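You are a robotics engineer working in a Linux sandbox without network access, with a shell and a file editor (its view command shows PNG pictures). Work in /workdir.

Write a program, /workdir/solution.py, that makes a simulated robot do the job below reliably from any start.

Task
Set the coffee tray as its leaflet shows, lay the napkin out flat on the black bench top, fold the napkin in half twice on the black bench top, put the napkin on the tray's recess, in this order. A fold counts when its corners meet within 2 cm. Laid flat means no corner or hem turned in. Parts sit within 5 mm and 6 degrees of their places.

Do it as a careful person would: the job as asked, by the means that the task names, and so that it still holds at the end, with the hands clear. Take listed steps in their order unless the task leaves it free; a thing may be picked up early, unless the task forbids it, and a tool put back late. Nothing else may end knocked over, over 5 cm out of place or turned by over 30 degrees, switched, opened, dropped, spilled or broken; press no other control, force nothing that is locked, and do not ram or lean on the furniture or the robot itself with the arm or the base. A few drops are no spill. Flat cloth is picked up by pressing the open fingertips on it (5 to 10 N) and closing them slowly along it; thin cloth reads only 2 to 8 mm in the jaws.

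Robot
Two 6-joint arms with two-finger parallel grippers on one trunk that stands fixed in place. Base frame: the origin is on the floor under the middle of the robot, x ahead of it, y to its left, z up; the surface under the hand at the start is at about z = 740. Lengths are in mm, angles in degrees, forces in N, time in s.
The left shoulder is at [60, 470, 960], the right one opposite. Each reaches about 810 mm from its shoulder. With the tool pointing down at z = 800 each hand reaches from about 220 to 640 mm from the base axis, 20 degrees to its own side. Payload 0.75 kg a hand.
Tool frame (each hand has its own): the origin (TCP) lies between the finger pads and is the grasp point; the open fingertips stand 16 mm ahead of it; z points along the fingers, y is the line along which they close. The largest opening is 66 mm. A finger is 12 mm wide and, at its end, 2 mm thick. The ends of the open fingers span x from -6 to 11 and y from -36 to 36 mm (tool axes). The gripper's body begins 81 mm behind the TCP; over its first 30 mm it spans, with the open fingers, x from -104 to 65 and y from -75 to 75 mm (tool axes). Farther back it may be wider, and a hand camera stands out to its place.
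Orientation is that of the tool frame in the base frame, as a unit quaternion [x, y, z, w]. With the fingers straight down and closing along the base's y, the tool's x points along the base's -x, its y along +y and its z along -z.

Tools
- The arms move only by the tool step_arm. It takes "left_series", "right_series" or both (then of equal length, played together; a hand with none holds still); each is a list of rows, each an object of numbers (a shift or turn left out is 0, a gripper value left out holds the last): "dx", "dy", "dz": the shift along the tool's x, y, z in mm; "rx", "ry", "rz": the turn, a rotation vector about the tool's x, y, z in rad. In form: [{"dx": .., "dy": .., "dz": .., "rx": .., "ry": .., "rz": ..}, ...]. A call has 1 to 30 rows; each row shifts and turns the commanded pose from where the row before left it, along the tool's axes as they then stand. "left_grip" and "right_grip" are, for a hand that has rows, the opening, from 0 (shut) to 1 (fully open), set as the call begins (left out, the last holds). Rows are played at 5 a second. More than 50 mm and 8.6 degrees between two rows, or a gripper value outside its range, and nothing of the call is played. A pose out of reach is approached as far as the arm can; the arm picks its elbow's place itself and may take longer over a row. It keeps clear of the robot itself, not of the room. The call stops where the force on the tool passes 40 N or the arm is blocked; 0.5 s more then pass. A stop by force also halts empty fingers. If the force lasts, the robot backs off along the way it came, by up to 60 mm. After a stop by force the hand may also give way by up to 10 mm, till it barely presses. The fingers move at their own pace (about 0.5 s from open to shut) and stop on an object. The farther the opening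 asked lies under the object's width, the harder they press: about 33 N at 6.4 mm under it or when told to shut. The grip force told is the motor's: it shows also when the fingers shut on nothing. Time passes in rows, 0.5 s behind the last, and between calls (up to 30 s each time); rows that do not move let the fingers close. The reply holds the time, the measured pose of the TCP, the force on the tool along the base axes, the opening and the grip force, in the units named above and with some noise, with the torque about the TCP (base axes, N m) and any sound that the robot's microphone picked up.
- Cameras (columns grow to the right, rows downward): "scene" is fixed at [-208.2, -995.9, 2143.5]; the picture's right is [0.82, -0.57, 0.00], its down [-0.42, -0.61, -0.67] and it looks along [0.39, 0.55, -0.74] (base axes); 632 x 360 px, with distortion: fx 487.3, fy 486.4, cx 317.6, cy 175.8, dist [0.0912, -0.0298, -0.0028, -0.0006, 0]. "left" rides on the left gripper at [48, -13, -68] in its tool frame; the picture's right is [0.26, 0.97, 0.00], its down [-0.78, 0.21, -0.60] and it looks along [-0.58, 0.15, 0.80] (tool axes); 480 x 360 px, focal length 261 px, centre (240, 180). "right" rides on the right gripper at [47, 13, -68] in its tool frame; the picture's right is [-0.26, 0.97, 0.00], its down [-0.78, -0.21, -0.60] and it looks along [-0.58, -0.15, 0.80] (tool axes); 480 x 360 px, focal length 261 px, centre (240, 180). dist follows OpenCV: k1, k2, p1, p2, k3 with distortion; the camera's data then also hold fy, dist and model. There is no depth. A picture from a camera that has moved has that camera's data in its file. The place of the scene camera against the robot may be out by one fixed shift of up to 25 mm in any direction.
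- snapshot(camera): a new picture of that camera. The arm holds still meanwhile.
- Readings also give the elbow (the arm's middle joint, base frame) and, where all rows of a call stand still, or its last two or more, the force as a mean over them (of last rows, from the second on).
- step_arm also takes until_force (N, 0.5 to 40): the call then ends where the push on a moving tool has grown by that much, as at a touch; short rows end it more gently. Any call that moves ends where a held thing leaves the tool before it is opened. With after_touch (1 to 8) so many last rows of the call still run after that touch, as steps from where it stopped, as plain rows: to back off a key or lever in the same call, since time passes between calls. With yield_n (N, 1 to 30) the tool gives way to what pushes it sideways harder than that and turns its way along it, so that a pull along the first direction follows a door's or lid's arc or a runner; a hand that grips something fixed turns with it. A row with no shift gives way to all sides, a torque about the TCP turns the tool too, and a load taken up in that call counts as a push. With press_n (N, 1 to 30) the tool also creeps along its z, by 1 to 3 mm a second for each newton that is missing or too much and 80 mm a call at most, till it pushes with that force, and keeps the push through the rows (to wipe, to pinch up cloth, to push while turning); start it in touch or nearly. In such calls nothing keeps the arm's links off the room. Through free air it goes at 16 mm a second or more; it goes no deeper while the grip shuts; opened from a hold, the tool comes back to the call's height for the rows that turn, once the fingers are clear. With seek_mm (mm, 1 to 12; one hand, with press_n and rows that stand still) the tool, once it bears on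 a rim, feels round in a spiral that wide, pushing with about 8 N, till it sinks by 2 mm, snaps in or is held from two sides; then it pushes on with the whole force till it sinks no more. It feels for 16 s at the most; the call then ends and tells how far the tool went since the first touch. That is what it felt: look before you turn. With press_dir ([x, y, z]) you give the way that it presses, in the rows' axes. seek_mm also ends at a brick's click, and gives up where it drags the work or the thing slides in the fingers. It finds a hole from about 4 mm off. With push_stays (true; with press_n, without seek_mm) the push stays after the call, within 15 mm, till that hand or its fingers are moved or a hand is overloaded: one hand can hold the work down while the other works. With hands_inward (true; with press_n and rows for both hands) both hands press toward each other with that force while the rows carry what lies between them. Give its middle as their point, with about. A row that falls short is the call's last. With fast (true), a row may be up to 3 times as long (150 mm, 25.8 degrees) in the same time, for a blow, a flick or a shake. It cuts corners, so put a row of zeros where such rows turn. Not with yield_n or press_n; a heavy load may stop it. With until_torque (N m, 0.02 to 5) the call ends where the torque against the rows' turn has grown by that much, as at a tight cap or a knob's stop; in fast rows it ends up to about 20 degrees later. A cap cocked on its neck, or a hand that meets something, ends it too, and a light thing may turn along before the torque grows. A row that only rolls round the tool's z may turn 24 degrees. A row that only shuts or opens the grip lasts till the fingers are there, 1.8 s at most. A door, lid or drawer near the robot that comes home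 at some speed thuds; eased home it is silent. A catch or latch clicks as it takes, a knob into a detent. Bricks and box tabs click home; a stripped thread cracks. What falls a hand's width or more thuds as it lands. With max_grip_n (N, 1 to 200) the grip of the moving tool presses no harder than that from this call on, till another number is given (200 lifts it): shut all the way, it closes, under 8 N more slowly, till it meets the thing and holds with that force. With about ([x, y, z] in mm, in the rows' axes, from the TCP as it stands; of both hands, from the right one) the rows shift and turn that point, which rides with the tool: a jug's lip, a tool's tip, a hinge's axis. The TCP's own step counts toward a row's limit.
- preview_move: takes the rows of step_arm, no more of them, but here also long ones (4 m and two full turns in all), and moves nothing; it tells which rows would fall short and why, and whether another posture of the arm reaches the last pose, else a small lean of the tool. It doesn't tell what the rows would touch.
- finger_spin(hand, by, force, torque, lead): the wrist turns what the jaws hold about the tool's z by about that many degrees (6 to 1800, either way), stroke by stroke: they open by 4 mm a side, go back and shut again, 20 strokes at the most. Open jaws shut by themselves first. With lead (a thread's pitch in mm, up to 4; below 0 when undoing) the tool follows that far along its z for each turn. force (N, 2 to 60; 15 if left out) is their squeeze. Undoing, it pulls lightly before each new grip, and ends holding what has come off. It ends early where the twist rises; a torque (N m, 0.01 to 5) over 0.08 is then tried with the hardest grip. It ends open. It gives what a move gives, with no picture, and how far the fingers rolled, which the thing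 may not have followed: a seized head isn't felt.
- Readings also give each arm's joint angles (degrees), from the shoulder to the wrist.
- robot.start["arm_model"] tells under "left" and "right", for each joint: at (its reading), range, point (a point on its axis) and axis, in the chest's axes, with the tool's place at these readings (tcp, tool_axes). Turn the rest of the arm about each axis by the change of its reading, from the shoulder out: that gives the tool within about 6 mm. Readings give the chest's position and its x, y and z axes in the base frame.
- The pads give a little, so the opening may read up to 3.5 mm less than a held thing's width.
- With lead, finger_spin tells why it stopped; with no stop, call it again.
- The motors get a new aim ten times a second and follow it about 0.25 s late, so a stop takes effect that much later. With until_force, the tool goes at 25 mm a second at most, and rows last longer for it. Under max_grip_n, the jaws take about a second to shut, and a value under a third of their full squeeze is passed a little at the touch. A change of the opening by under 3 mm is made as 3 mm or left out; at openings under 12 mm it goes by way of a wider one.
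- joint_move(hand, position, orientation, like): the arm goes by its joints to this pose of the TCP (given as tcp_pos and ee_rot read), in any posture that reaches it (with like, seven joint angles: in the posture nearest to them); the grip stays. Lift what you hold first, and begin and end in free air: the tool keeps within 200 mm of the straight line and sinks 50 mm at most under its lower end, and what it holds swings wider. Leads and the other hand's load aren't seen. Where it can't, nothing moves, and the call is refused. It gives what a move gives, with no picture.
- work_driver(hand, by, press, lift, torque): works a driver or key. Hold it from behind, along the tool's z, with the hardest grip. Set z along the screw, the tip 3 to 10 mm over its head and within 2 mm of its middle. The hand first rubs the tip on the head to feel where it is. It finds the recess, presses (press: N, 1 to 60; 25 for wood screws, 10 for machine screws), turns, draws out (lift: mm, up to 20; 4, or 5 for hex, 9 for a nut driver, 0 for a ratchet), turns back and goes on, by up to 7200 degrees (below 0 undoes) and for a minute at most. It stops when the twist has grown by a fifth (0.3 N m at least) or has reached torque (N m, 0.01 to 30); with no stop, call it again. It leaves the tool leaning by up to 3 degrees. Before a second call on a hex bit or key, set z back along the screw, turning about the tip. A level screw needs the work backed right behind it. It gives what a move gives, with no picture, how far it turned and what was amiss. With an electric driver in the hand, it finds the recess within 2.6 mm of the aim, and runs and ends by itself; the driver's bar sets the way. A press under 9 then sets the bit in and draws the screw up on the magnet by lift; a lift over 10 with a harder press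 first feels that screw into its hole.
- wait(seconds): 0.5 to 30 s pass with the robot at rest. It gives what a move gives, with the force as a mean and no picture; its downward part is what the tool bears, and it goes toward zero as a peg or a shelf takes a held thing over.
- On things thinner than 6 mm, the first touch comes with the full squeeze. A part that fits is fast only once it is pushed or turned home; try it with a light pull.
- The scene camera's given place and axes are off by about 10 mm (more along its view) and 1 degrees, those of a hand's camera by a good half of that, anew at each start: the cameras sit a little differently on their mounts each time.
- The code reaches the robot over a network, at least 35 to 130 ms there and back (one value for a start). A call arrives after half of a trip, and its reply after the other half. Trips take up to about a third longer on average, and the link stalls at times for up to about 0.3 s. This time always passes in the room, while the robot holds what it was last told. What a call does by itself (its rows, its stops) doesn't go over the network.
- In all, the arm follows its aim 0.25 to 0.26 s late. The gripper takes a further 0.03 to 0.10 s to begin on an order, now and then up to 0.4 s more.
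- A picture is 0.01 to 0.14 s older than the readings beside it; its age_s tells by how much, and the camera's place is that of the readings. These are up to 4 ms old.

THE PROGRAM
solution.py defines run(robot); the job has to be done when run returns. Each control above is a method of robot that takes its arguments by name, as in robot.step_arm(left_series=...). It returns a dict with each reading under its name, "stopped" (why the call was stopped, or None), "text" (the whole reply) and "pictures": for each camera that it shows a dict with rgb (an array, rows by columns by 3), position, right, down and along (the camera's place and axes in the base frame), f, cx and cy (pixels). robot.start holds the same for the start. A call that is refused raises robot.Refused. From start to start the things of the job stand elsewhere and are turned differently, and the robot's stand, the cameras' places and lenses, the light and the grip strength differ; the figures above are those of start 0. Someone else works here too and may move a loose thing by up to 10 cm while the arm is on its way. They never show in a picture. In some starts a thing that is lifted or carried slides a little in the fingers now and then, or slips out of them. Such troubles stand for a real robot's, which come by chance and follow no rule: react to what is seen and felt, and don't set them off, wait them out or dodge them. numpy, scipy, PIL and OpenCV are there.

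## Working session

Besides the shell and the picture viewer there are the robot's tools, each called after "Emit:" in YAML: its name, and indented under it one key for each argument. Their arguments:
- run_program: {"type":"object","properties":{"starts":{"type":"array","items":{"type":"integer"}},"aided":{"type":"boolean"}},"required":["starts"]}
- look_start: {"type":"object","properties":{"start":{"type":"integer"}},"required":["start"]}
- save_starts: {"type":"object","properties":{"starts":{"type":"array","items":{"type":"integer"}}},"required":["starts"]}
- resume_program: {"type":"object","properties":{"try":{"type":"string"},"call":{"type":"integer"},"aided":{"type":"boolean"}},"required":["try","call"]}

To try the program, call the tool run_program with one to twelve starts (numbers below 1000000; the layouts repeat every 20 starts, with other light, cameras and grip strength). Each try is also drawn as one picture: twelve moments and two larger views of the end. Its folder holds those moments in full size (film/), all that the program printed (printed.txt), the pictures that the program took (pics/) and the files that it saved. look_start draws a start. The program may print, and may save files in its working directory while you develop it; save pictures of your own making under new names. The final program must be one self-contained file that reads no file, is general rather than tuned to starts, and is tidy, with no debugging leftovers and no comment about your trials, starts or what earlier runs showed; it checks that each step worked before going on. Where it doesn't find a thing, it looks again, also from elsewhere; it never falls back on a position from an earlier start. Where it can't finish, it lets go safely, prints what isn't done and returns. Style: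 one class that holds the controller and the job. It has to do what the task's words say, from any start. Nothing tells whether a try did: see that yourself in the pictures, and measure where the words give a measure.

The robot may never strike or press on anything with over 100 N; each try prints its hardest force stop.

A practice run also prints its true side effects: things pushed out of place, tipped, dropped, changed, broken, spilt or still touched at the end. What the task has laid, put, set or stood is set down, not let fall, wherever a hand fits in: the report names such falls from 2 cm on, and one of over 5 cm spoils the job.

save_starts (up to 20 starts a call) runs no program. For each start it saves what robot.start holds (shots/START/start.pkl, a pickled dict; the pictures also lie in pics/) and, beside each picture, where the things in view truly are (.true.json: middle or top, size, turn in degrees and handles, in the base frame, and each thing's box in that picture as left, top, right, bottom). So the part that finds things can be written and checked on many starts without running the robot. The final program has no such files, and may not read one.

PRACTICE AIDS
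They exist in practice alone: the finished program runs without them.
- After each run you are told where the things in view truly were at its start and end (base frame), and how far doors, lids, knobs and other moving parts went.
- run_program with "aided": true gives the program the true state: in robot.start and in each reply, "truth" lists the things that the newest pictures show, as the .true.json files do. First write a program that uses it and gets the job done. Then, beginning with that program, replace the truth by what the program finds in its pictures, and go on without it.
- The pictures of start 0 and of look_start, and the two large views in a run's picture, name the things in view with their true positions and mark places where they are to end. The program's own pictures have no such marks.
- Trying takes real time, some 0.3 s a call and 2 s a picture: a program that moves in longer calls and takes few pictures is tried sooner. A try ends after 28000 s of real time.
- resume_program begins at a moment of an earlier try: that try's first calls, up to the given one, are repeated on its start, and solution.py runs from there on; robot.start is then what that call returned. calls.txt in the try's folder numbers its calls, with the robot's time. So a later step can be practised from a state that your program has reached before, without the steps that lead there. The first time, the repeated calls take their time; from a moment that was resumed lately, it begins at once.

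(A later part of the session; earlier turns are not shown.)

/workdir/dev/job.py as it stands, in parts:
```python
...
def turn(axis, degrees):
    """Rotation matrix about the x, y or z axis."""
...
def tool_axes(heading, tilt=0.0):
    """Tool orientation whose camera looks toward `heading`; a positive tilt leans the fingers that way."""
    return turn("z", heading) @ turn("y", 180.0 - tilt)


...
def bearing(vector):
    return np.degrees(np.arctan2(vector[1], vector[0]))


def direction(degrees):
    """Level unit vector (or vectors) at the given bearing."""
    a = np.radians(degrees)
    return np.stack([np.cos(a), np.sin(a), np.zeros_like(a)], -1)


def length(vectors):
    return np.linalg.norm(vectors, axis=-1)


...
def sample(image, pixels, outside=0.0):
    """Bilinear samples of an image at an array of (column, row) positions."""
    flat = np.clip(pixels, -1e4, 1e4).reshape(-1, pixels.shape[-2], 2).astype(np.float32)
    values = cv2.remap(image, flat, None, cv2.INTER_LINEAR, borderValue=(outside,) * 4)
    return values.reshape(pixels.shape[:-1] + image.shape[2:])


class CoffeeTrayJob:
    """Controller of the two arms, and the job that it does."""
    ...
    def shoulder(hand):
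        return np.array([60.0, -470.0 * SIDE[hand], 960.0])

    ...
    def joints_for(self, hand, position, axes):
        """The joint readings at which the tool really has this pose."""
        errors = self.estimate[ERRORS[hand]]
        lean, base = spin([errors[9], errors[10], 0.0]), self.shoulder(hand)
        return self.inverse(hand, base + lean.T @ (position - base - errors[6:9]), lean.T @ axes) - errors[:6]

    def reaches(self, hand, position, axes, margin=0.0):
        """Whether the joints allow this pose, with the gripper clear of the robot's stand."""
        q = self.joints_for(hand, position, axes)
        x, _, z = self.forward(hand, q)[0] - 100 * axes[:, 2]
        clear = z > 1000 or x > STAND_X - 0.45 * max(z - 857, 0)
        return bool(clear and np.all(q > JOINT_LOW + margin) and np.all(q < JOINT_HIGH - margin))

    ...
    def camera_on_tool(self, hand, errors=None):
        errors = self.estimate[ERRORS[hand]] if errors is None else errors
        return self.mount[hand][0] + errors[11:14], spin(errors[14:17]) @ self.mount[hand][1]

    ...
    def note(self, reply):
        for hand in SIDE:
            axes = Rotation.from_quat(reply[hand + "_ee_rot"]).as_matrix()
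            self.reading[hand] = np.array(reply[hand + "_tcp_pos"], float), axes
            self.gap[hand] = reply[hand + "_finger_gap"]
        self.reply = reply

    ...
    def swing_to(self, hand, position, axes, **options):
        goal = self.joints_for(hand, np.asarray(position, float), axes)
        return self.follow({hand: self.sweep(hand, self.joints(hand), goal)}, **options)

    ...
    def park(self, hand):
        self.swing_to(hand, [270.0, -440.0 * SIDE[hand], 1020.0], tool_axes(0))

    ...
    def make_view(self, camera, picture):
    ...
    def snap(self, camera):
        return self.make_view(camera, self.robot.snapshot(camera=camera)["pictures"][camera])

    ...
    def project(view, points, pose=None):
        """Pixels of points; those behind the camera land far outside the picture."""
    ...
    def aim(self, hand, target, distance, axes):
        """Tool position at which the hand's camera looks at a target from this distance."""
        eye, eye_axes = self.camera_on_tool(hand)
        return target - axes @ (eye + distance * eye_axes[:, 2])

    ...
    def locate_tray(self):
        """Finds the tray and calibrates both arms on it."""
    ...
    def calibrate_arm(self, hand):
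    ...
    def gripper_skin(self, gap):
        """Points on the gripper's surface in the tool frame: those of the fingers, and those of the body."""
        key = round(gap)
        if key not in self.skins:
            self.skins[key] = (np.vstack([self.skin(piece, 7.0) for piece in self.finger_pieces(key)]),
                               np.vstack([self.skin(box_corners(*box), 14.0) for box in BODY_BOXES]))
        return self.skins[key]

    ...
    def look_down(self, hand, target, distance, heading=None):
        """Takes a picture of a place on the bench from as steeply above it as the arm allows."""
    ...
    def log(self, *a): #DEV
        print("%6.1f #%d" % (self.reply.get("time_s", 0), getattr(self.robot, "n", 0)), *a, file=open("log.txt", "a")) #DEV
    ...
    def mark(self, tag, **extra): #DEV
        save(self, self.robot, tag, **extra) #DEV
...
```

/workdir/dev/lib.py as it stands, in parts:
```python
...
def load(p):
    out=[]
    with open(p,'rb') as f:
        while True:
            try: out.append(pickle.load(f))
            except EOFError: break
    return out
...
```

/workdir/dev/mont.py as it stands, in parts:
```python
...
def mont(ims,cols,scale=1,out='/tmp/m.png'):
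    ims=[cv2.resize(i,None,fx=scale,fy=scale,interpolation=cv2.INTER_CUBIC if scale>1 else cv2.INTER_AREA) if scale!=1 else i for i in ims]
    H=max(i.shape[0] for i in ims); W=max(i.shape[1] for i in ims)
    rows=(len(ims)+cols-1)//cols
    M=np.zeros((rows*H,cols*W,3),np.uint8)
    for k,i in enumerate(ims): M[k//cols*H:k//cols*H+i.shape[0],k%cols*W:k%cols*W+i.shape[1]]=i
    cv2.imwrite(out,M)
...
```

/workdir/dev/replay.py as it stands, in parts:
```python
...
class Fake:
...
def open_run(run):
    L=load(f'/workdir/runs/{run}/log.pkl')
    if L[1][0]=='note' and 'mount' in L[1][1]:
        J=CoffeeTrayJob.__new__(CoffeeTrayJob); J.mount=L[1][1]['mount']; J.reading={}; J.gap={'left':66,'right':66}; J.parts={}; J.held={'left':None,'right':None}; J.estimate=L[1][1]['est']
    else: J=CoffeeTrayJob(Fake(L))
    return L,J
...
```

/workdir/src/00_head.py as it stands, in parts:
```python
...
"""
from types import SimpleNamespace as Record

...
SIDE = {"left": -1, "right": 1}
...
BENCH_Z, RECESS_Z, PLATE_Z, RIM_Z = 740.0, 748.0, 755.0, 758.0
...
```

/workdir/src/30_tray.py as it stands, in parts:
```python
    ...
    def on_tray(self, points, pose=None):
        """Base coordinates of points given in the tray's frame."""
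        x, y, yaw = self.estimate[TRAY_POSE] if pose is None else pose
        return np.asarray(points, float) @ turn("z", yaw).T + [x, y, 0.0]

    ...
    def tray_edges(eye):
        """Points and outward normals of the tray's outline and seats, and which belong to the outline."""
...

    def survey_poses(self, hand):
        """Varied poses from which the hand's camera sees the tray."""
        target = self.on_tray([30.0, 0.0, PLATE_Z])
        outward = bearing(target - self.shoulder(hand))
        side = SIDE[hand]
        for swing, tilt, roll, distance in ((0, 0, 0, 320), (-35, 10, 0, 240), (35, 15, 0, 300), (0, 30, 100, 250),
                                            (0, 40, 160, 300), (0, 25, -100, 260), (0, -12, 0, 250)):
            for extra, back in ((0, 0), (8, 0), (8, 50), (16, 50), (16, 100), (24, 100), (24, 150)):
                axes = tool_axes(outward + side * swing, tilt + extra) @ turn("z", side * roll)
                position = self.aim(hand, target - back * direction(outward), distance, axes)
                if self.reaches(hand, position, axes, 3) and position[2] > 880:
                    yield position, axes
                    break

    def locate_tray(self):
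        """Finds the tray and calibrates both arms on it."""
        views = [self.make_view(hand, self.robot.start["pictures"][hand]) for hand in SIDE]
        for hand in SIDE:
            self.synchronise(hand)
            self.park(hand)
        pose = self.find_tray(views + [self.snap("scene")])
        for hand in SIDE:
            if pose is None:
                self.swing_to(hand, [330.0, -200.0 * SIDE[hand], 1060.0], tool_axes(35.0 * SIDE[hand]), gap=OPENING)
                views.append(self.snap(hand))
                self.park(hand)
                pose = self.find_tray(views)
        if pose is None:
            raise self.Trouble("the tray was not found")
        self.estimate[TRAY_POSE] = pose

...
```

```bash
cd /workdir; cat dev/build.py dev/replay.py dev/show.sh dev/mont.py exp/common.py exp/flat0.py exp/s2.py; ls runs | tail -30; cat shots/0/pics/000_scene.true.json 2>/dev/null | head -c 3000; ls shots/0 shots/0/*
```

```text
"""build.py [experiment.py] : concatenates src into solution.py; with an experiment, appends it and records calls; 'final' strips #DEV lines"""
import sys,glob
src=''.join(open(f).read() for f in sorted(glob.glob('/workdir/src/*.py')))
arg=sys.argv[1] if len(sys.argv)>1 else None
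open('/workdir/dev/job.py','w').write(src)
if arg=='final':
    open('/workdir/solution.py','w').write(''.join(l for l in src.splitlines(True) if '#DEV' not in l))
elif arg:
    pre="\nimport sys, time, pickle; sys.path.insert(0,'/workdir/dev')\nfrom lib import Rec, save, restore\nnp.set_printoptions(precision=2,suppress=True,linewidth=200)\n"
    open('/workdir/solution.py','w').write(src+pre+open(arg).read())
# undefined names / methods
import ast,builtins,re
code=open('/workdir/solution.py').read()
if "common.py" in code: code+='\n'+open('/workdir/exp/common.py').read()
tree=ast.parse(code); known=set(dir(builtins))
for n in ast.walk(tree):
    if isinstance(n,(ast.FunctionDef,ast.ClassDef)): known.add(n.name)
    elif isinstance(n,ast.alias): known.add((n.asname or n.name).split('.')[0])
glob_=set(known)|{n.id for st in tree.body if not isinstance(st,(ast.FunctionDef,ast.ClassDef)) for n in ast.walk(st) if isinstance(n,ast.Name)}
def check(fn):
    loc={n.id for n in ast.walk(fn) if isinstance(n,ast.Name) and isinstance(n.ctx,ast.Store)}|{n.arg for n in ast.walk(fn) if isinstance(n,ast.arg)}|{n.name for n in ast.walk(fn) if isinstance(n,ast.ExceptHandler)}
    for n in ast.walk(fn):
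        if isinstance(n,ast.Name) and n.id not in loc|glob_: print('UNDEFINED',n.id,'in',fn.name)
for st in tree.body:
    if isinstance(st,ast.FunctionDef): check(st)
    if isinstance(st,ast.ClassDef):
        for f in st.body:
            if isinstance(f,ast.FunctionDef): check(f)
attrs={n.attr for n in ast.walk(tree) if isinstance(n,ast.Attribute) and isinstance(n.ctx,ast.Store)}|known
for n in ast.walk(tree):
    if isinstance(n,ast.Attribute) and isinstance(n.value,ast.Name) and n.value.id in('self','J') and n.attr not in attrs and not n.attr.startswith('__'): print('NO ATTRIBUTE',n.attr,n.lineno)
import sys; sys.path.insert(0,'/workdir/dev')
from lib import load, pickle
import job, numpy as np, cv2
from job import *
from mont import mont
np.set_printoptions(precision=2,suppress=True,linewidth=200)
class Fake:
    Refused=Exception
    def __init__(s,L): s.start=L[0][2]
def open_run(run):
    L=load(f'/workdir/runs/{run}/log.pkl')
    if L[1][0]=='note' and 'mount' in L[1][1]:
        J=CoffeeTrayJob.__new__(CoffeeTrayJob); J.mount=L[1][1]['mount']; J.reading={}; J.gap={'left':66,'right':66}; J.parts={}; J.held={'left':None,'right':None}; J.estimate=L[1][1]['est']
    else: J=CoffeeTrayJob(Fake(L))
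    return L,J
def views(L,J,setcal=True):
    """yields (index, call number, view, last note)"""
    note=None; n=0
    for i,(name,kw,r) in enumerate(L):
        if name=='note':
            note=kw
            if setcal and 'est' in kw: J.estimate=kw['est'].copy(); J.covariance=kw['cov'].copy()
            continue
        n+=name!='start'
        if 'left_tcp_pos' in r: J.note(r)
        if name=='snapshot':
            v=J.make_view(kw['camera'],r['pictures'][kw['camera']]); v.raw=r['pictures'][kw['camera']]['rgb']; v.truth=r.get('truth'); v.n=n
            yield i,n,v,note
def bgr(rgb): return np.clip(rgb,0,255).astype(np.uint8)[...,::-1].copy()
#!/bin/bash
# show.sh RUN PATTERN COLS SCALE : logs and maps of all starts of a run
for d in /workdir/runs/$1_start*; do echo == $(basename $d); grep -v -E "calibrate|${5:-press }" $d/log.txt | cut -c1-150 | sed 's/  */ /g; s/, /,/g'; done
python3 /workdir/dev/mont.py $3 $4 $(for d in /workdir/runs/$1_start*; do ls $d/*.png | grep -E "$2"; done)
import sys,cv2,numpy as np
def mont(ims,cols,scale=1,out='/tmp/m.png'):
    ims=[cv2.resize(i,None,fx=scale,fy=scale,interpolation=cv2.INTER_CUBIC if scale>1 else cv2.INTER_AREA) if scale!=1 else i for i in ims]
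    H=max(i.shape[0] for i in ims); W=max(i.shape[1] for i in ims)
    rows=(len(ims)+cols-1)//cols
    M=np.zeros((rows*H,cols*W,3),np.uint8)
    for k,i in enumerate(ims): M[k//cols*H:k//cols*H+i.shape[0],k%cols*W:k%cols*W+i.shape[1]]=i
    cv2.imwrite(out,M)
if __name__=='__main__':
    cols=int(sys.argv[1]); sc=float(sys.argv[2]); ims=[]
    for f in sys.argv[3:]:
        im=cv2.imread(f); cv2.putText(im,f.split('/')[-1][:-4],(3,12),0,0.4,(0,255,255),1); ims.append(im)
    mont(ims,cols,sc)
class X:
    def __init__(s,J,robot): s.J=J; s.robot=robot; s.ty=round((J.estimate[35]+72)/100)*100-72
    def W(s,p):
        "truth -> calibrated world"
        return s.J.on_tray(np.array(p,float)-[460,s.ty,0])
    def C(s):
        C=s.W(s.J.truth()['own_corners']); C[:,2]=740; return C
    def look(s,tag):
        J=s.J; o=J.survey_napkin(); K=J.napkin_corners(o); J.draw(tag,o,K); J.tell(tag); J.log('area',round(o.area/290**2,3)); return o
    def stroke(s,h,a,b,force,z=2,gap=0,heading=None):
        J=s.J; hd,R=J.pinch_pose(h,(a+b)/2,bearing(b-a)+90 if heading is None else heading); J.heading[h]=hd
        J.swing_to(h,a+[0,0,60]-R@TIP,R,gap=gap); J.line_to(h,a+[0,0,z+1]-R@TIP,R)
        if force: J.bear_down(h,force,742)
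        else: J.settle(h,a+[0,0,z]-R@TIP,R,TIP,within=(3,1,2),tries=4)
        q0=J.joints(h); lead=J.give(h,q0,-force*UP); path=J.straight(h,J.pose(h),(b+[0,0,z]-R@TIP,R),12)
        J.follow({h:[q+lead for q in path]}); J.log('stroke end',J.tip(h)-b,J.reply[h+'_ft_force'])
        J.line_to(h,J.pose(h)[0]+[0,0,70])
    def anchor(s,h,p,force=6):
        J=s.J; hd,R=J.pinch_pose(h,p,bearing(p-J.shoulder(h))); J.heading[h]=hd
        J.swing_to(h,p+[0,0,60]-R@TIP,R,gap=30); J.line_to(h,p+[0,0,3]-R@TIP,R); J.bear_down(h,force,742)
    def lay(s,spacing,hr,hl,v=175):
        J=s.J; left,right=J.tip('left'),J.tip('right'); line=unit(at_height(left-right,0)); across=direction(90.)
        stroke=[J.on_bench(u,v,z) for u,z in ((355,295),(290,260),(35,4))]; H={'left':hl,'right':hr}
        mid=at_height(.5*(left+right)+[80,0,0],stroke[0][2]+30)
        ways={h:[(mid-sd*spacing/2*line,H[h])]+[(p-sd*spacing/2*across,H[h]) for p in stroke] for h,sd in SIDE.items()}
        J.carry({h:w[:2] for h,w in ways.items()}); J.tell('hang'); J.log(J.gap,length(J.tip('left')-J.tip('right'))); J.peek('hang')
        J.carry({h:w[2:] for h,w in ways.items()})
        for h in SIDE: J.bear_down(h,3.,742); J.let_go(h)
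        J.park('right')
def run(robot):
    robot=Rec(robot); J=CoffeeTrayJob(robot)
    J.locate_tray()
    for h in SIDE: J.calibrate_arm(h); J.park(h)
    J.mark('cal')
    o=J.survey_napkin(); K=J.napkin_corners(o); J.draw('start',o,K); J.tell('start')
    J.spread_once(max([k for k in K if k.angle<118],key=lambda k:k.tip[1]))
    for h in SIDE:
        if J.gap[h]<20: J.let_go(h)
    J.park('right')
    o=J.survey_napkin(); K=J.napkin_corners(o); J.draw('end',o,K); J.tell('end'); J.mark('flat')
exec(open('/workdir/exp/common.py').read())
def run(robot):
    robot=Rec(robot); J,e=restore(CoffeeTrayJob,robot,'024_start0','flat',95); x=X(J,robot); B=J.on_bench
    C=x.C()
    for p,hd,tilt,d in ((C[0]+[-40,-25,10],-90,25,150),(C[0]+[-130,-25,10],-80,30,150),(C[3]+[0,0,10],-90,20,150),(C[0]+[-40,-25,10],0,5,150),(C[2]+[10,10,10],-60,15,140),(C[1]+[-10,10,10],-50,20,150)):
        R=tool_axes(hd,tilt); pos=J.aim('left',p,d,R)
        if J.reaches('left',pos,R): J.swing_to('left',pos,R,gap=66); J.peek('c','left')
011_start3
012_start0
013_start0
013_start2
014_start2
015_start2
016_start2
017_start2
018_start2
019_start2
020_start2
021_start0
021_start13
021_start2
021_start4
021_start7
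021_start9
022_start0
022_start13
022_start2
022_start4
023_start0
023_start7
023_start9
024_start0
024_start2
024_start4
024_start7
025_start0
026_start0
{"time_s": 0.0, "things": [{"name": "small water glass", "centre": [610.0, -238.0, 776.0], "size": [46.0, 45.0, 72.0], "yaw": -57.0, "tilt": 0, "foot_top_z": [740.0, 812.0], "box": [384, 201, 398, 223]}, {"name": "brass candle dish", "centre": [503.0, -238.0, 746.0], "size": [49.0, 49.0, 12.0], "yaw": -80.0, "tilt": 0, "foot_top_z": [740.0, 752.0], "box": [359, 224, 373, 238]}, {"name": "mini pumpkin", "centre": [724.0, -266.0, 763.0], "size": [51.0, 50.0, 46.0], "yaw": -94.0, "tilt": 0, "foot_top_z": [740.0, 786.0], "box": [411, 200, 426, 214]}, {"name": "red sugar pot", "centre": [415.0, -242.0, 759.0], "size": [50.0, 49.0, 38.0], "yaw": -90.0, "tilt": 0, "foot_top_z": [740.0, 778.0], "box": [340, 233, 355, 250]}, {"name": "little cream jug", "centre": [333.0, -235.0, 766.0], "size": [41.0, 40.0, 52.0], "yaw": -163.0, "tilt": 0, "foot_top_z": [740.0, 792.0], "box": [320, 242, 332, 259]}, {"name": "little saucer", "centre": [381.0, -321.0, 748.0], "size": [58.0, 57.0, 16.0], "yaw": -96.0, "tilt": 0, "foot_top_z": [740.0, 756.0], "box": [344, 256, 361, 272]}, {"name": "green coffee cup", "centre": [298.0, -318.0, 765.0], "size": [70.0, 53.0, 50.0], "yaw": -84.0, "tilt": 0, "foot_top_z": [740.0, 790.0], "box": [323, 261, 340, 280]}, {"name": "wooden sugar lid", "centre": [482.0, -319.0, 753.0], "size": [52.0, 52.0, 26.0], "yaw": -84.0, "tilt": 0, "foot_top_z": [740.0, 766.0], "box": [368, 242, 384, 257]}, {"name": "night light candle", "centre": [590.0, -313.0, 751.0], "size": [38.0, 38.0, 22.0], "yaw": -112.0, "tilt": 0, "foot_top_z": [740.0, 762.0], "box": [393, 227, 404, 239]}, {"name": "napkin", "centre": [500.0, 206.0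, 757.0], "corners": [[453.0, 283.0, 741.0], [450.0, 119.0, 741.0], [533.0, 97.0, 742.0], [496.0, 313.0, 742.0]], "top_z": 803.0, "own_corners": [[496.0, 313.0, 742.0], [491.0, 222.0, 740.0], [450.0, 119.0, 741.0], [461.0, 116.0, 743.0]], "lies_open": 0.21, "box": [277, 143, 311, 177]}, {"name": "black bench top", "top": [545.0, 33.0, 740.0], "size": [790.0, 580.0], "yaw": 90.0}, {"name": "tray's recess", "top": [391.0, -72.0, 748.0], "size": [214.0, 190.0], "yaw": -90.0}, {"name": "oak coffee tray", "centre": [460.0, -72.0, 749.0], "size": [230.0, 344.0, 18.0], "yaw": -90.0, "tilt": 0, "foot_top_z": [740.0, 758.0], "box": [273, 168, 384, 251]}, {"name": "raffia spool", "centre": [395.0, -435.0, 754.0], "size": [42.0, 42.0, 28.0], "yaw": -90.0, "tilt": 0, "foot_top_z": [740.0, 768.0], "box": [371, 279, 385, 295]}, {"name": "pin frog", "centre": [315.0, -435.0, 750.0], "size": [48.0, 48.0, 21.0], "yaw": -90.0, "tilt": 0, "foot_top_z": [740.0, 761.0], "box": [351, 293, 366, 309]}, {"name": "stem tape", "centre": [475.0, -435.0, 749.0], "size": [50.0, 50.0, 19.0], "yaw": -90.0, "tilt": 0, "foot_top_z": [740.0, 759.0], "box": [389, 266, 405, 283]}]}shots/0/start.pkl

shots/0:
pics
start.pkl

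shots/0/pics:
000_left.json
000_left.png
000_left.true.json
000_right.json
000_right.png
000_right.true.json
000_scene.json
000_scene.png
000_scene.true.json
```

View /workdir/start0/pics/000_right.png

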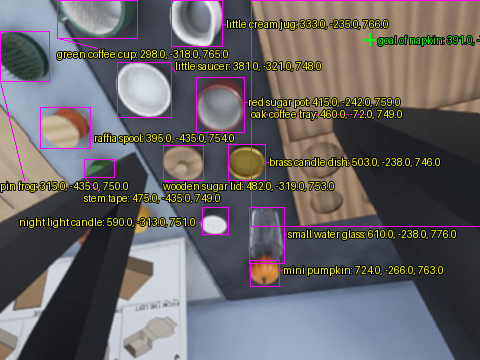

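```bash
cd /workdir; cat dev/lib.py; ls runs/009_start0 runs/009_start0/pics | head -30; ls runs/024_start0
```

```text
import numpy as np, pickle, time
from scipy.spatial.transform import Rotation as Rot
class Rec:
    """wraps robot and records calls"""
    def __init__(s, robot):
        s.r=robot; s.Refused=robot.Refused; s.start=robot.start; s.f=open('log.pkl','wb'); s.n=0
        pickle.dump(('start',{},robot.start),s.f); s.f.flush()
    def __getattr__(s,name):
        fn=getattr(s.r,name)
        def call(**kw):
            rep=fn(**kw); s.n+=1
            pickle.dump((name,kw,{k:v for k,v in rep.items()}),s.f); s.f.flush()
            return rep
        return call
    def note(s,tag,**kw):
        pickle.dump(('note',dict(tag=tag,**kw),{}),s.f); s.f.flush()
def load(p):
    out=[]
    with open(p,'rb') as f:
        while True:
            try: out.append(pickle.load(f))
            except EOFError: break
    return out
DOWN=np.array([[-1,0,0],[0,1,0],[0,0,-1.]])
def Rz(d): return Rot.from_euler('z',d,degrees=True).as_matrix()
def Ry(d): return Rot.from_euler('y',d,degrees=True).as_matrix()
def Rx(d): return Rot.from_euler('x',d,degrees=True).as_matrix()
def pose(r,h): return np.array(r[h+'_tcp_pos'],float), Rot.from_quat(r[h+'_ee_rot']).as_matrix()
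def rows_between(p0,R0,p1,R1,step=40,ang=7.5):
    rv=Rot.from_matrix(R0.T@R1).as_rotvec()
    n=int(max(1,np.ceil(np.linalg.norm(p1-p0)/step),np.ceil(np.degrees(np.linalg.norm(rv))/ang)))
    rows=[];R=R0
    for i in range(n):
        d=R.T@(p1-p0)/n
        rows.append(dict(dx=d[0],dy=d[1],dz=d[2],rx=rv[0]/n,ry=rv[1]/n,rz=rv[2]/n))
        R=R@Rot.from_rotvec(rv/n).as_matrix()
    return [{k:float(v) for k,v in r.items()} for r in rows]
SG={'left':-1,'right':1}
def rx(a): c,s=np.cos(a),np.sin(a); return np.array([[1,0,0],[0,c,-s],[0,s,c]])
def ry(a): c,s=np.cos(a),np.sin(a); return np.array([[c,0,s],[0,1,0],[-s,0,c]])
def rz(a): c,s=np.cos(a),np.sin(a); return np.array([[c,-s,0],[s,c,0],[0,0,1]])
def shoulder(h): return np.array([60,-470*SG[h],960.])
def fk(h,q):
    """q: 6 joint angles in degrees"""
    s=SG[h]; q=np.radians(q)
    R=rz(s*q[0])@ry(q[1]); p=shoulder(h)+R@[60,0,300.]
    R=R@ry(q[2]); p=p+R@[0,0,300.]
    R=R@rz(s*q[3])@ry(q[4])@rz(s*q[5])
    return p+R@[0,0,200.],R
def ik(h,p,R):
    s=SG[h]; w=p-200*R[:,2]-shoulder(h)
    d=np.linalg.norm(w); L1=np.hypot(60,300); L2=300
    c=(d*d-L1*L1-L2*L2)/(2*L1*L2)
    if abs(c)>1: return None
    e=np.arccos(c); off=np.arctan2(60,300)
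    hd=np.arctan2(w[1],w[0]); a=np.arctan2(np.hypot(w[0],w[1]),w[2])-np.arctan2(L2*np.sin(e),L1+L2*np.cos(e))
    q2=a-off; q3=e+off
    M=(rz(hd)@ry(q2+q3)).T@R
    q5=np.arccos(np.clip(M[2,2],-1,1)); q4=np.arctan2(M[1,2],M[0,2]); q6=np.arctan2(M[2,1],-M[2,0])
    return np.degrees([s*hd,q2,q3,s*q4,q5,s*q6])
def q6(r,h): return np.delete(np.array(r[h+'_joint angles'],float),2)
class Arms:
    def __init__(s,robot):
        s.robot=robot; s.r=robot.start
        s.cmd={h:pose(s.r,h) for h in SG}
        s.cam={}
        for h in SG:
            p,R=pose(s.r,h); c=s.r['pictures'][h]
            s.cam[h]=(R.T@(c['position']-p),R.T@np.stack([c['right'],c['down'],c['along']],1))
    def go(s,h,p,R,grip=None,**kw):
        p=np.array(p,float)
        rows=rows_between(*s.cmd[h],p,R)
        return s.play(h,rows,p,R,grip,**kw)
    def play(s,h,rows,p,R,grip=None,**kw):
        for i in range(0,len(rows),30):
            a={h+'_series':rows[i:i+30]}
            if grip is not None: a[h+'_grip']=grip
            s.r=s.robot.step_arm(**a,**kw)
            if s.r['stopped']: print('stopped',s.r['stopped'])
        s.cmd[h]=(p,R); return s.r
    def goq(s,h,p,R,grip=None):
        p=np.array(p,float)
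        q0=ik(h,*s.cmd[h]); q1=ik(h,p,R)
        if q1 is None: print('no ik',p); return None
        n=int(max(2,np.ceil(np.abs(q1-q0).max()/5)))
        rows=[];a=s.cmd[h]
        for i in range(1,n+1):
            b=fk(h,q0+(q1-q0)*i/n); rows+=rows_between(*a,*b,step=49,ang=8.5); a=b
        return s.play(h,rows,p,R,grip)
    def snap(s,c):
        s.r=s.robot.snapshot(camera=c); return s.r['pictures'][c]
    def aim(s,h,target,dist,R):
        """tool position so that camera axis hits target at dist"""
        cp,cR=s.cam[h]
        return np.array(target,float)-dist*(R@cR[:,2])-R@cp
def tool(yaw,tilt=0,flip=False):
    return Rz(yaw)@Ry(-tilt)@DOWN@(Rz(180) if flip else np.eye(3))
def save(J,robot,tag,**extra):
    st={k:v for k,v in J.__dict__.items() if k not in('robot','reply','picture','mosaic','skins')}
    pickle.dump((st,extra),open(f'ck_{tag}.pkl','wb')); robot.note('ck',est=J.estimate,cov=J.covariance,mount=J.mount); J.log('CHECKPOINT',tag,'call',robot.n)
def restore(cls,robot,run,tag,n=0):
    J=cls.__new__(cls); st,extra=pickle.load(open(f'/workdir/runs/{run}/ck_{tag}.pkl','rb')); J.friction={h:np.zeros((2,6)) for h in SG}; J.adrift=set(); J.skins={}; J.__dict__.update(st); J.robot=robot; J.reply=robot.start; robot.n=n
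    robot.note('ck',est=J.estimate,cov=J.covariance,mount=J.mount); return J,extra
runs/009_start0:
calls.txt
film
film.png
log.pkl
pics
printed.txt
solution.py

runs/009_start0/pics:
000_left.json
000_left.png
000_right.json
000_right.png
000_scene.json
000_scene.png
004_scene.json
004_scene.png
007_right.json
007_right.png
011_right.json
011_right.png
016_right.json
016_right.png
020_right.json
020_right.png
023_right.json
023_right.png
028_right.json
028_right.png
calls.txt
ck_cal.pkl
ck_flat.pkl
ck_half.pkl
ck_laid.pkl
ck_two.pkl
film
film.png
log.pkl
log.txt
map_034_start.png
map_036_near.png
map_046_near.png
map_051_near.png
map_053_near.png
map_072_half.png
map_074_near.png
map_095_end.png
peek_082_hang.png
pics
printed.txt
solution.py
```

```bash
cd /workdir; cat > /tmp/lay.py <<'E'
import json,glob,numpy as np,cv2,sys
sys.path.insert(0,'/workdir/dev')
from mont import mont
short={'small water glass':'G','brass candle dish':'D','mini pumpkin':'Pu','red sugar pot':'Po','little cream jug':'J','little saucer':'S','green coffee cup':'C','wooden sugar lid':'L','night light candle':'Ca'}
ims=[]
for s in range(20):
    T={}
    for f in glob.glob(f'shots/{s}/pics/*.true.json'):
        for t in json.load(open(f))['things']: T[t['name']]=t
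    ty=T['oak coffee tray']['centre'][1]
    im=np.full((330,290,3),255,np.uint8)
    px=lambda x,y:(int((100-(y-ty))*0.5-20+30),int((860-x)*0.5))
    cv2.rectangle(im,px(288,ty+115),px(632,ty-115),(0,120,200),1); cv2.rectangle(im,px(250,ty+120),px(835,ty-290),(0,0,0),1)
    for n,t in T.items():
        if 'centre' in t and 'size' in t and 'tray' not in n:
            c=t['centre']; k=short.get(n)
            cv2.circle(im,px(*c[:2]),int(t['size'][1]/4),(0,0,255) if k else (150,150,150),1)
            if k: cv2.putText(im,k,(px(*c[:2])[0]-8,px(*c[:2])[1]+4),0,0.35,(0,0,0))
            if k in('C','J'):
                a=np.radians(t['yaw']+(180 if k=='J' else 0)); cv2.line(im,px(c[0]+20*np.cos(a),c[1]+20*np.sin(a)),px(c[0]+40*np.cos(a),c[1]+40*np.sin(a)),(255,0,0),2)
    cv2.circle(im,px(60,-470),299,(0,180,0),1)
    cv2.putText(im,f'{s} ty{ty:.0f} yaw{T["oak coffee tray"]["yaw"]}',(5,12),0,0.4,(0,0,0)); ims.append(im)
    miss=[n for n in short if n not in T]
    print(s,ty,miss,[ (short[n],T[n]['yaw']) for n in('little cream jug','green coffee cup') if n in T])
mont(ims,7,0.75)
E
python3 /tmp/lay.py
```

```text
0 -72.0 [] [('J', -163.0), ('C', -84.0)]
1 -72.0 [] [('J', -93.0), ('C', -90.0)]
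2 -172.0 [] [('J', 96.0), ('C', -79.0)]
3 -172.0 [] [('J', -61.0), ('C', -95.0)]
4 -72.0 [] [('J', -77.0), ('C', -94.0)]
5 -172.0 [] [('J', -57.0), ('C', -36.0)]
6 -72.0 [] [('J', -66.0), ('C', -51.0)]
7 -172.0 [] [('J', 2.0), ('C', -82.0)]
8 -72.0 [] [('J', -98.0), ('C', -165.0)]
9 -72.0 [] [('J', 0.0), ('C', 41.0)]
10 -172.0 [] [('J', -94.0), ('C', -91.0)]
11 -72.0 [] [('J', -3.0), ('C', -90.0)]
12 -72.0 ['little cream jug'] [('C', -90.0)]
13 28.0 [] [('J', 69.0), ('C', 106.0)]
14 -172.0 [] [('J', 90.0), ('C', -90.0)]
15 -72.0 [] [('J', -85.0), ('C', -90.0)]Traceback (most recent call last):
  File "/tmp/lay.py", line 10, in <module>
    ty=T['oak coffee tray']['centre'][1]
       ~^^^^^^^^^^^^^^^^^^^
KeyError: 'oak coffee tray'
```

View /tmp/m.png

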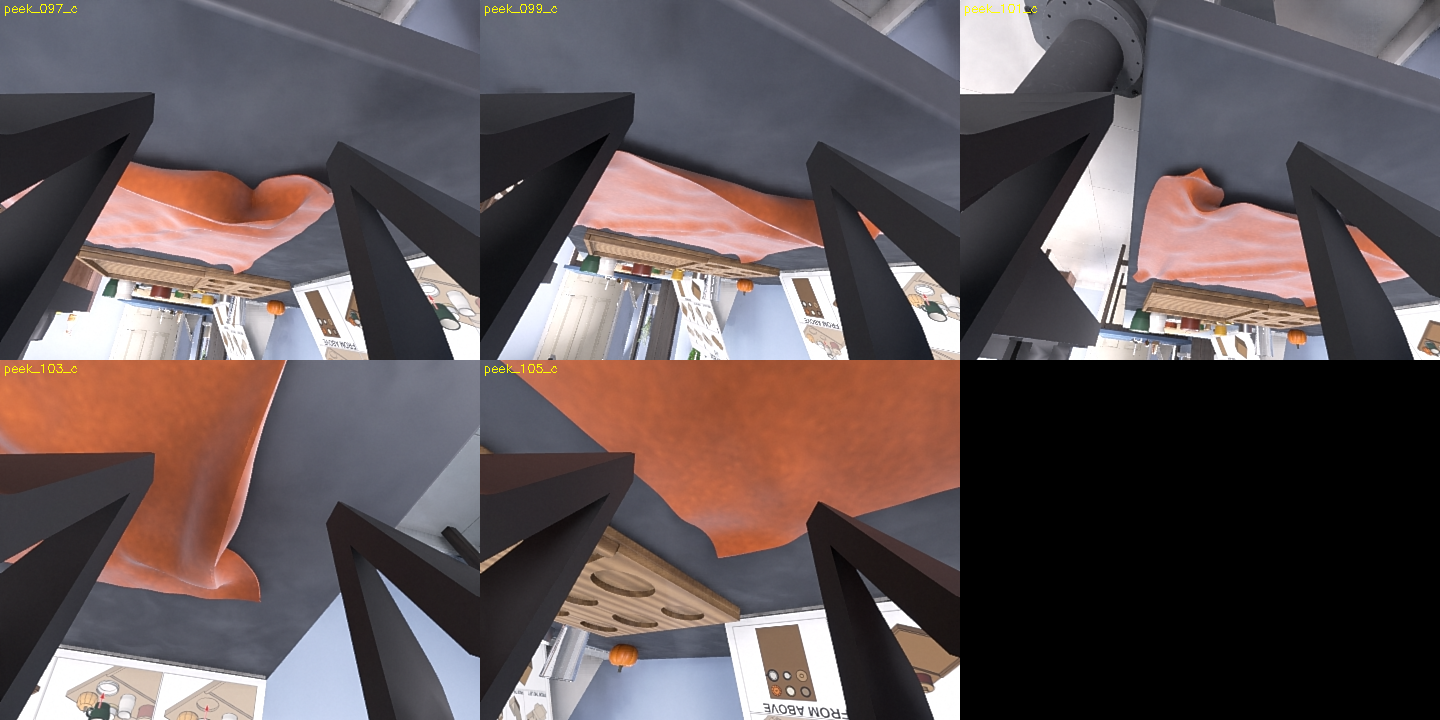

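```bash
cd /workdir; sed -i "s/ty=T\['oak coffee tray'\]\['centre'\]\[1\]/ty=T['black bench top']['top'][1]-105/; s/ yaw{T\[\"oak coffee tray\"\]\[\"yaw\"\]}//" /tmp/lay.py; python3 /tmp/lay.py | tail -4
```

```text
16 -172.0 [] [('J', -96.0), ('C', 112.0)]
17 -72.0 [] [('J', 93.0), ('C', -90.0)]
18 -172.0 [] [('J', -89.0), ('C', -92.0)]
19 -72.0 ['little cream jug'] [('C', -90.0)]
```

View /tmp/m.png

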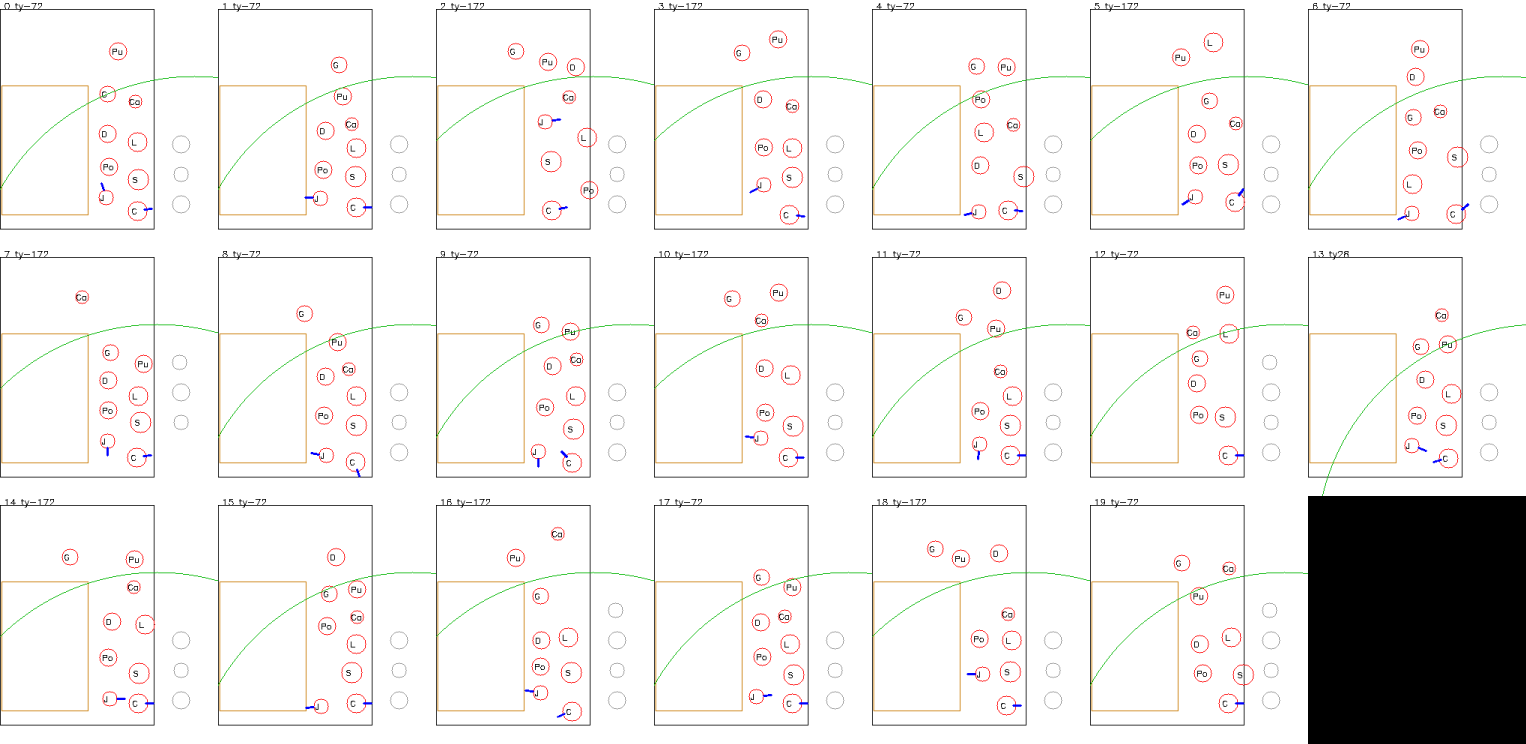

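```bash
cd /workdir; python3 - <<'E'
import re
s=open('src/30_tray.py').read()
a=s.index('    def survey_poses'); b=s.index('    def locate_tray')
s=s[:a]+'''    def survey_poses(self, hand, count=7):
        """Poses, as unlike each other as can be, from which the hand's camera sees most of the tray."""
        target = self.on_tray([30.0, 0.0, PLATE_Z])
        outward = bearing(target - self.shoulder(hand))
        view = self.make_view(hand, self.robot.start["pictures"][hand])
        marks = self.on_tray(self.tray_edges(np.zeros(3))[0])
        poses, joints = [], []
        for swing, tilt, roll, distance, back in itertools.product(
                (0, -35, 35), (0, -15, 15, 30, 45), (0, -90, 90, 160), (310, 240), (0, 70, 140)):
            axes = tool_axes(outward + swing, tilt) @ turn("z", SIDE[hand] * roll)
            position = self.aim(hand, target - back * direction(outward), distance, axes)
            if position[2] > 890 and self.reaches(hand, position, axes, 4):
                eye, eye_axes = self.camera_on_tool(hand)
                pixels = self.project(view, marks, (position + axes @ eye, axes @ eye_axes))
                if sample(view.free, pixels).mean() > 0.45 and length(position - target) < 400:
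                    poses.append((position, axes))
                    joints.append(self.joints_for(hand, position, axes) / [20, 15, 25, 50, 25, 70])
        apart = length(np.array(joints)[:, None] - joints)
        chosen = [0]
        while len(chosen) < min(count, len(poses)):
            chosen.append(int(apart[chosen].min(0).argmax()))
        order = [chosen.pop(0)]
        while chosen:
            order.append(chosen.pop(int(apart[order[-1], chosen].argmin())))
        return [poses[k] for k in order]

'''+s[b:]
open('src/30_tray.py','w').write(s)
s=open('src/00_head.py').read()
s=s.replace('from types import','import itertools\nfrom types import')
open('src/00_head.py','w').write(s)
E
python3 dev/build.py; cat > /tmp/t.py <<'E'
import sys; sys.path.insert(0,'/workdir/dev')
from replay import *
import time
L,J=open_run('024_start0'); J.robot=Fake(L)
for ty in(-172,-72,28):
    J.estimate[:]=0; J.estimate[34:]=[460,ty,0]
    for h in SIDE:
        t=time.time(); P=J.survey_poses(h); print(ty,h,len(P),round(time.time()-t,2))
        for p,R in P: print('   ',J.joints_for(h,p,R).round(),p.round())
E
python3 /tmp/t.py
```

```text
-172 left 7 0.03
    [60. 31. 69. -0. 80.  4.] [309.  35. 936.]
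    [46. 36. 77. 47. 43. 86.] [404. -34. 910.]
    [ 57.  48.  35.  -1.  67. 161.] [417. -86. 980.]
    [ 75.  21. 104. -48.  18. 150.] [245. -44. 908.]
    [ 51.  13. 116.  66.  30.  -3.] [282.  50. 908.]
    [  67.   38.   72.  -46.   45. -127.] [389. -56. 910.]
    [  32.   54.   40.   27.   72. -154.] [547.  63. 894.]
-172 right 7 0.04
    [ 40.  10. 101.  -0.  69.   5.] [ 362. -218.  936.]
    [  59.  -10.  129.  -54.   49. -108.] [ 343. -239.  979.]
    [ 40. -27. 147.  25.  36.  42.] [ 231. -263.  929.]
    [  -4.  -14.  146.   39.   30. -159.] [ 351. -428.  895.]
    [   7.   12.  102.   16.   59. -160.] [ 470. -373.  921.]
    [  35.   40.   61.   -9.   67. -162.] [ 548. -164.  900.]
    [ 44.  49.  37.  -0.  94. 134.] [468. -81. 936.]
-72 left 7 0.03
    [55. 47. 40. -0. 93.  4.] [380.  10. 936.]
    [ 53.  44.  43.  -1.  63. 161.] [454. -46. 980.]
    [41. 34. 80. 49. 42. 84.] [437.   4. 910.]
    [ 68.  30.  88. -33.  21. 133.] [322. -74. 908.]
    [  66.   18.   92.  -47.   47. -124.] [369.  35. 980.]
    [ 45.   1. 134.  74.  29. -14.] [265. 133. 908.]
    [  27.   51.   46.   27.   69. -156.] [571. 111. 894.]
-72 right 7 0.04
    [47. 22. 84. -0. 74.  4.] [ 370. -136.  936.]
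    [  62.    1.  117.  -53.   46. -113.] [ 353. -159.  979.]
    [  19.    5.  123.   27.   27. -136.] [ 439. -298.  895.]
    [ 32. -18. 154.  74.  32. -18.] [ 237. -241.  908.]
    [ 68.  -0. 122. -23.  33. 131.] [ 254. -112.  929.]
    [ 63.  49.  42. -26.  72. 150.] [412.  50. 929.]
    [  29.   50.   35.    0.   96. -103.] [ 554. -192.  936.]
28 left 7 0.03
    [50. 28. 74. -0. 78.  4.] [372.  98. 936.]
    [ 47.  42.  46.  -1.  62. 161.] [501.  -0. 980.]
    [ 65.  19. 107. -53.  17. 155.] [323.  10. 908.]
    [  62.   13.  115.  -63.   38. -101.] [370. 124. 910.]
    [  24.   10.  117.   24.   28. -131.] [452. 257. 894.]
    [ 37. -12. 148.  76.  30. -18.] [245. 209. 908.]
    [  21.   49.   49.   28.   68. -157.] [601. 169. 894.]
28 right 7 0.04
    [53. 37. 58. -0. 85.  4.] [378. -49. 936.]
    [38. 28. 91. 53. 39. 78.] [433. -46. 910.]
    [ 67.  25.  98. -42.  19. 143.] [323.  35. 908.]
    [  64.   19.  106.  -60.   39. -107.] [375. -75. 910.]
    [  23.   42.   62.   29.   63. -161.] [ 563. -158.  895.]
    [ 41.  -5. 141.  76.  30. -17.] [ 257. -168.  908.]
    [ 74.  59.  34. -42.  67. 160.] [357. 130. 908.]
```

```bash
cd /workdir; cat > exp/p1.py <<'E'
def run(robot):
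    robot=Rec(robot); J=CoffeeTrayJob(robot)
    J.locate_tray()
    J.calibrate_arm('right'); J.mark('cal')
    T={}
    for u,v in((-130,-215),(10,-215),(150,-215),(250,-130)):
        J.look_down('right',J.on_tray([u,v,760]),290)
        for t in J.robot.snapshot(camera='scene').get('truth') or []: T[t['name']]=t
    ty=T['black bench top']['top'][1]-105
    J.mark('survey',T=T)
    if ty>-100: return
    for n in ('small water glass','brass candle dish','mini pumpkin','red sugar pot','little cream jug','little saucer','green coffee cup','wooden sugar lid','night light candle'):
        c=J.on_tray(np.array(T[n]['centre'])-[460,ty,0]); out=bearing(c-J.shoulder('right'))
        for tilts,d in((range(-28,40,4),185),(range(28,60,4),215)):
            for tilt in tilts:
                R=tool_axes(out,tilt); p=J.aim('right',c-12*direction(out),d,R)
                low=min((p+s@R.T)[:,2].min() for s in J.gripper_skin(66))
                if J.reaches('right',p,R,3) and low>822:
                    J.swing_to('right',p,R); robot.note('part',name=n); J.snap('right'); break
            else: J.log('no pose',n,d)
    J.park('right')
E
python3 dev/build.py exp/p1.py
```

```text
(no output)
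```

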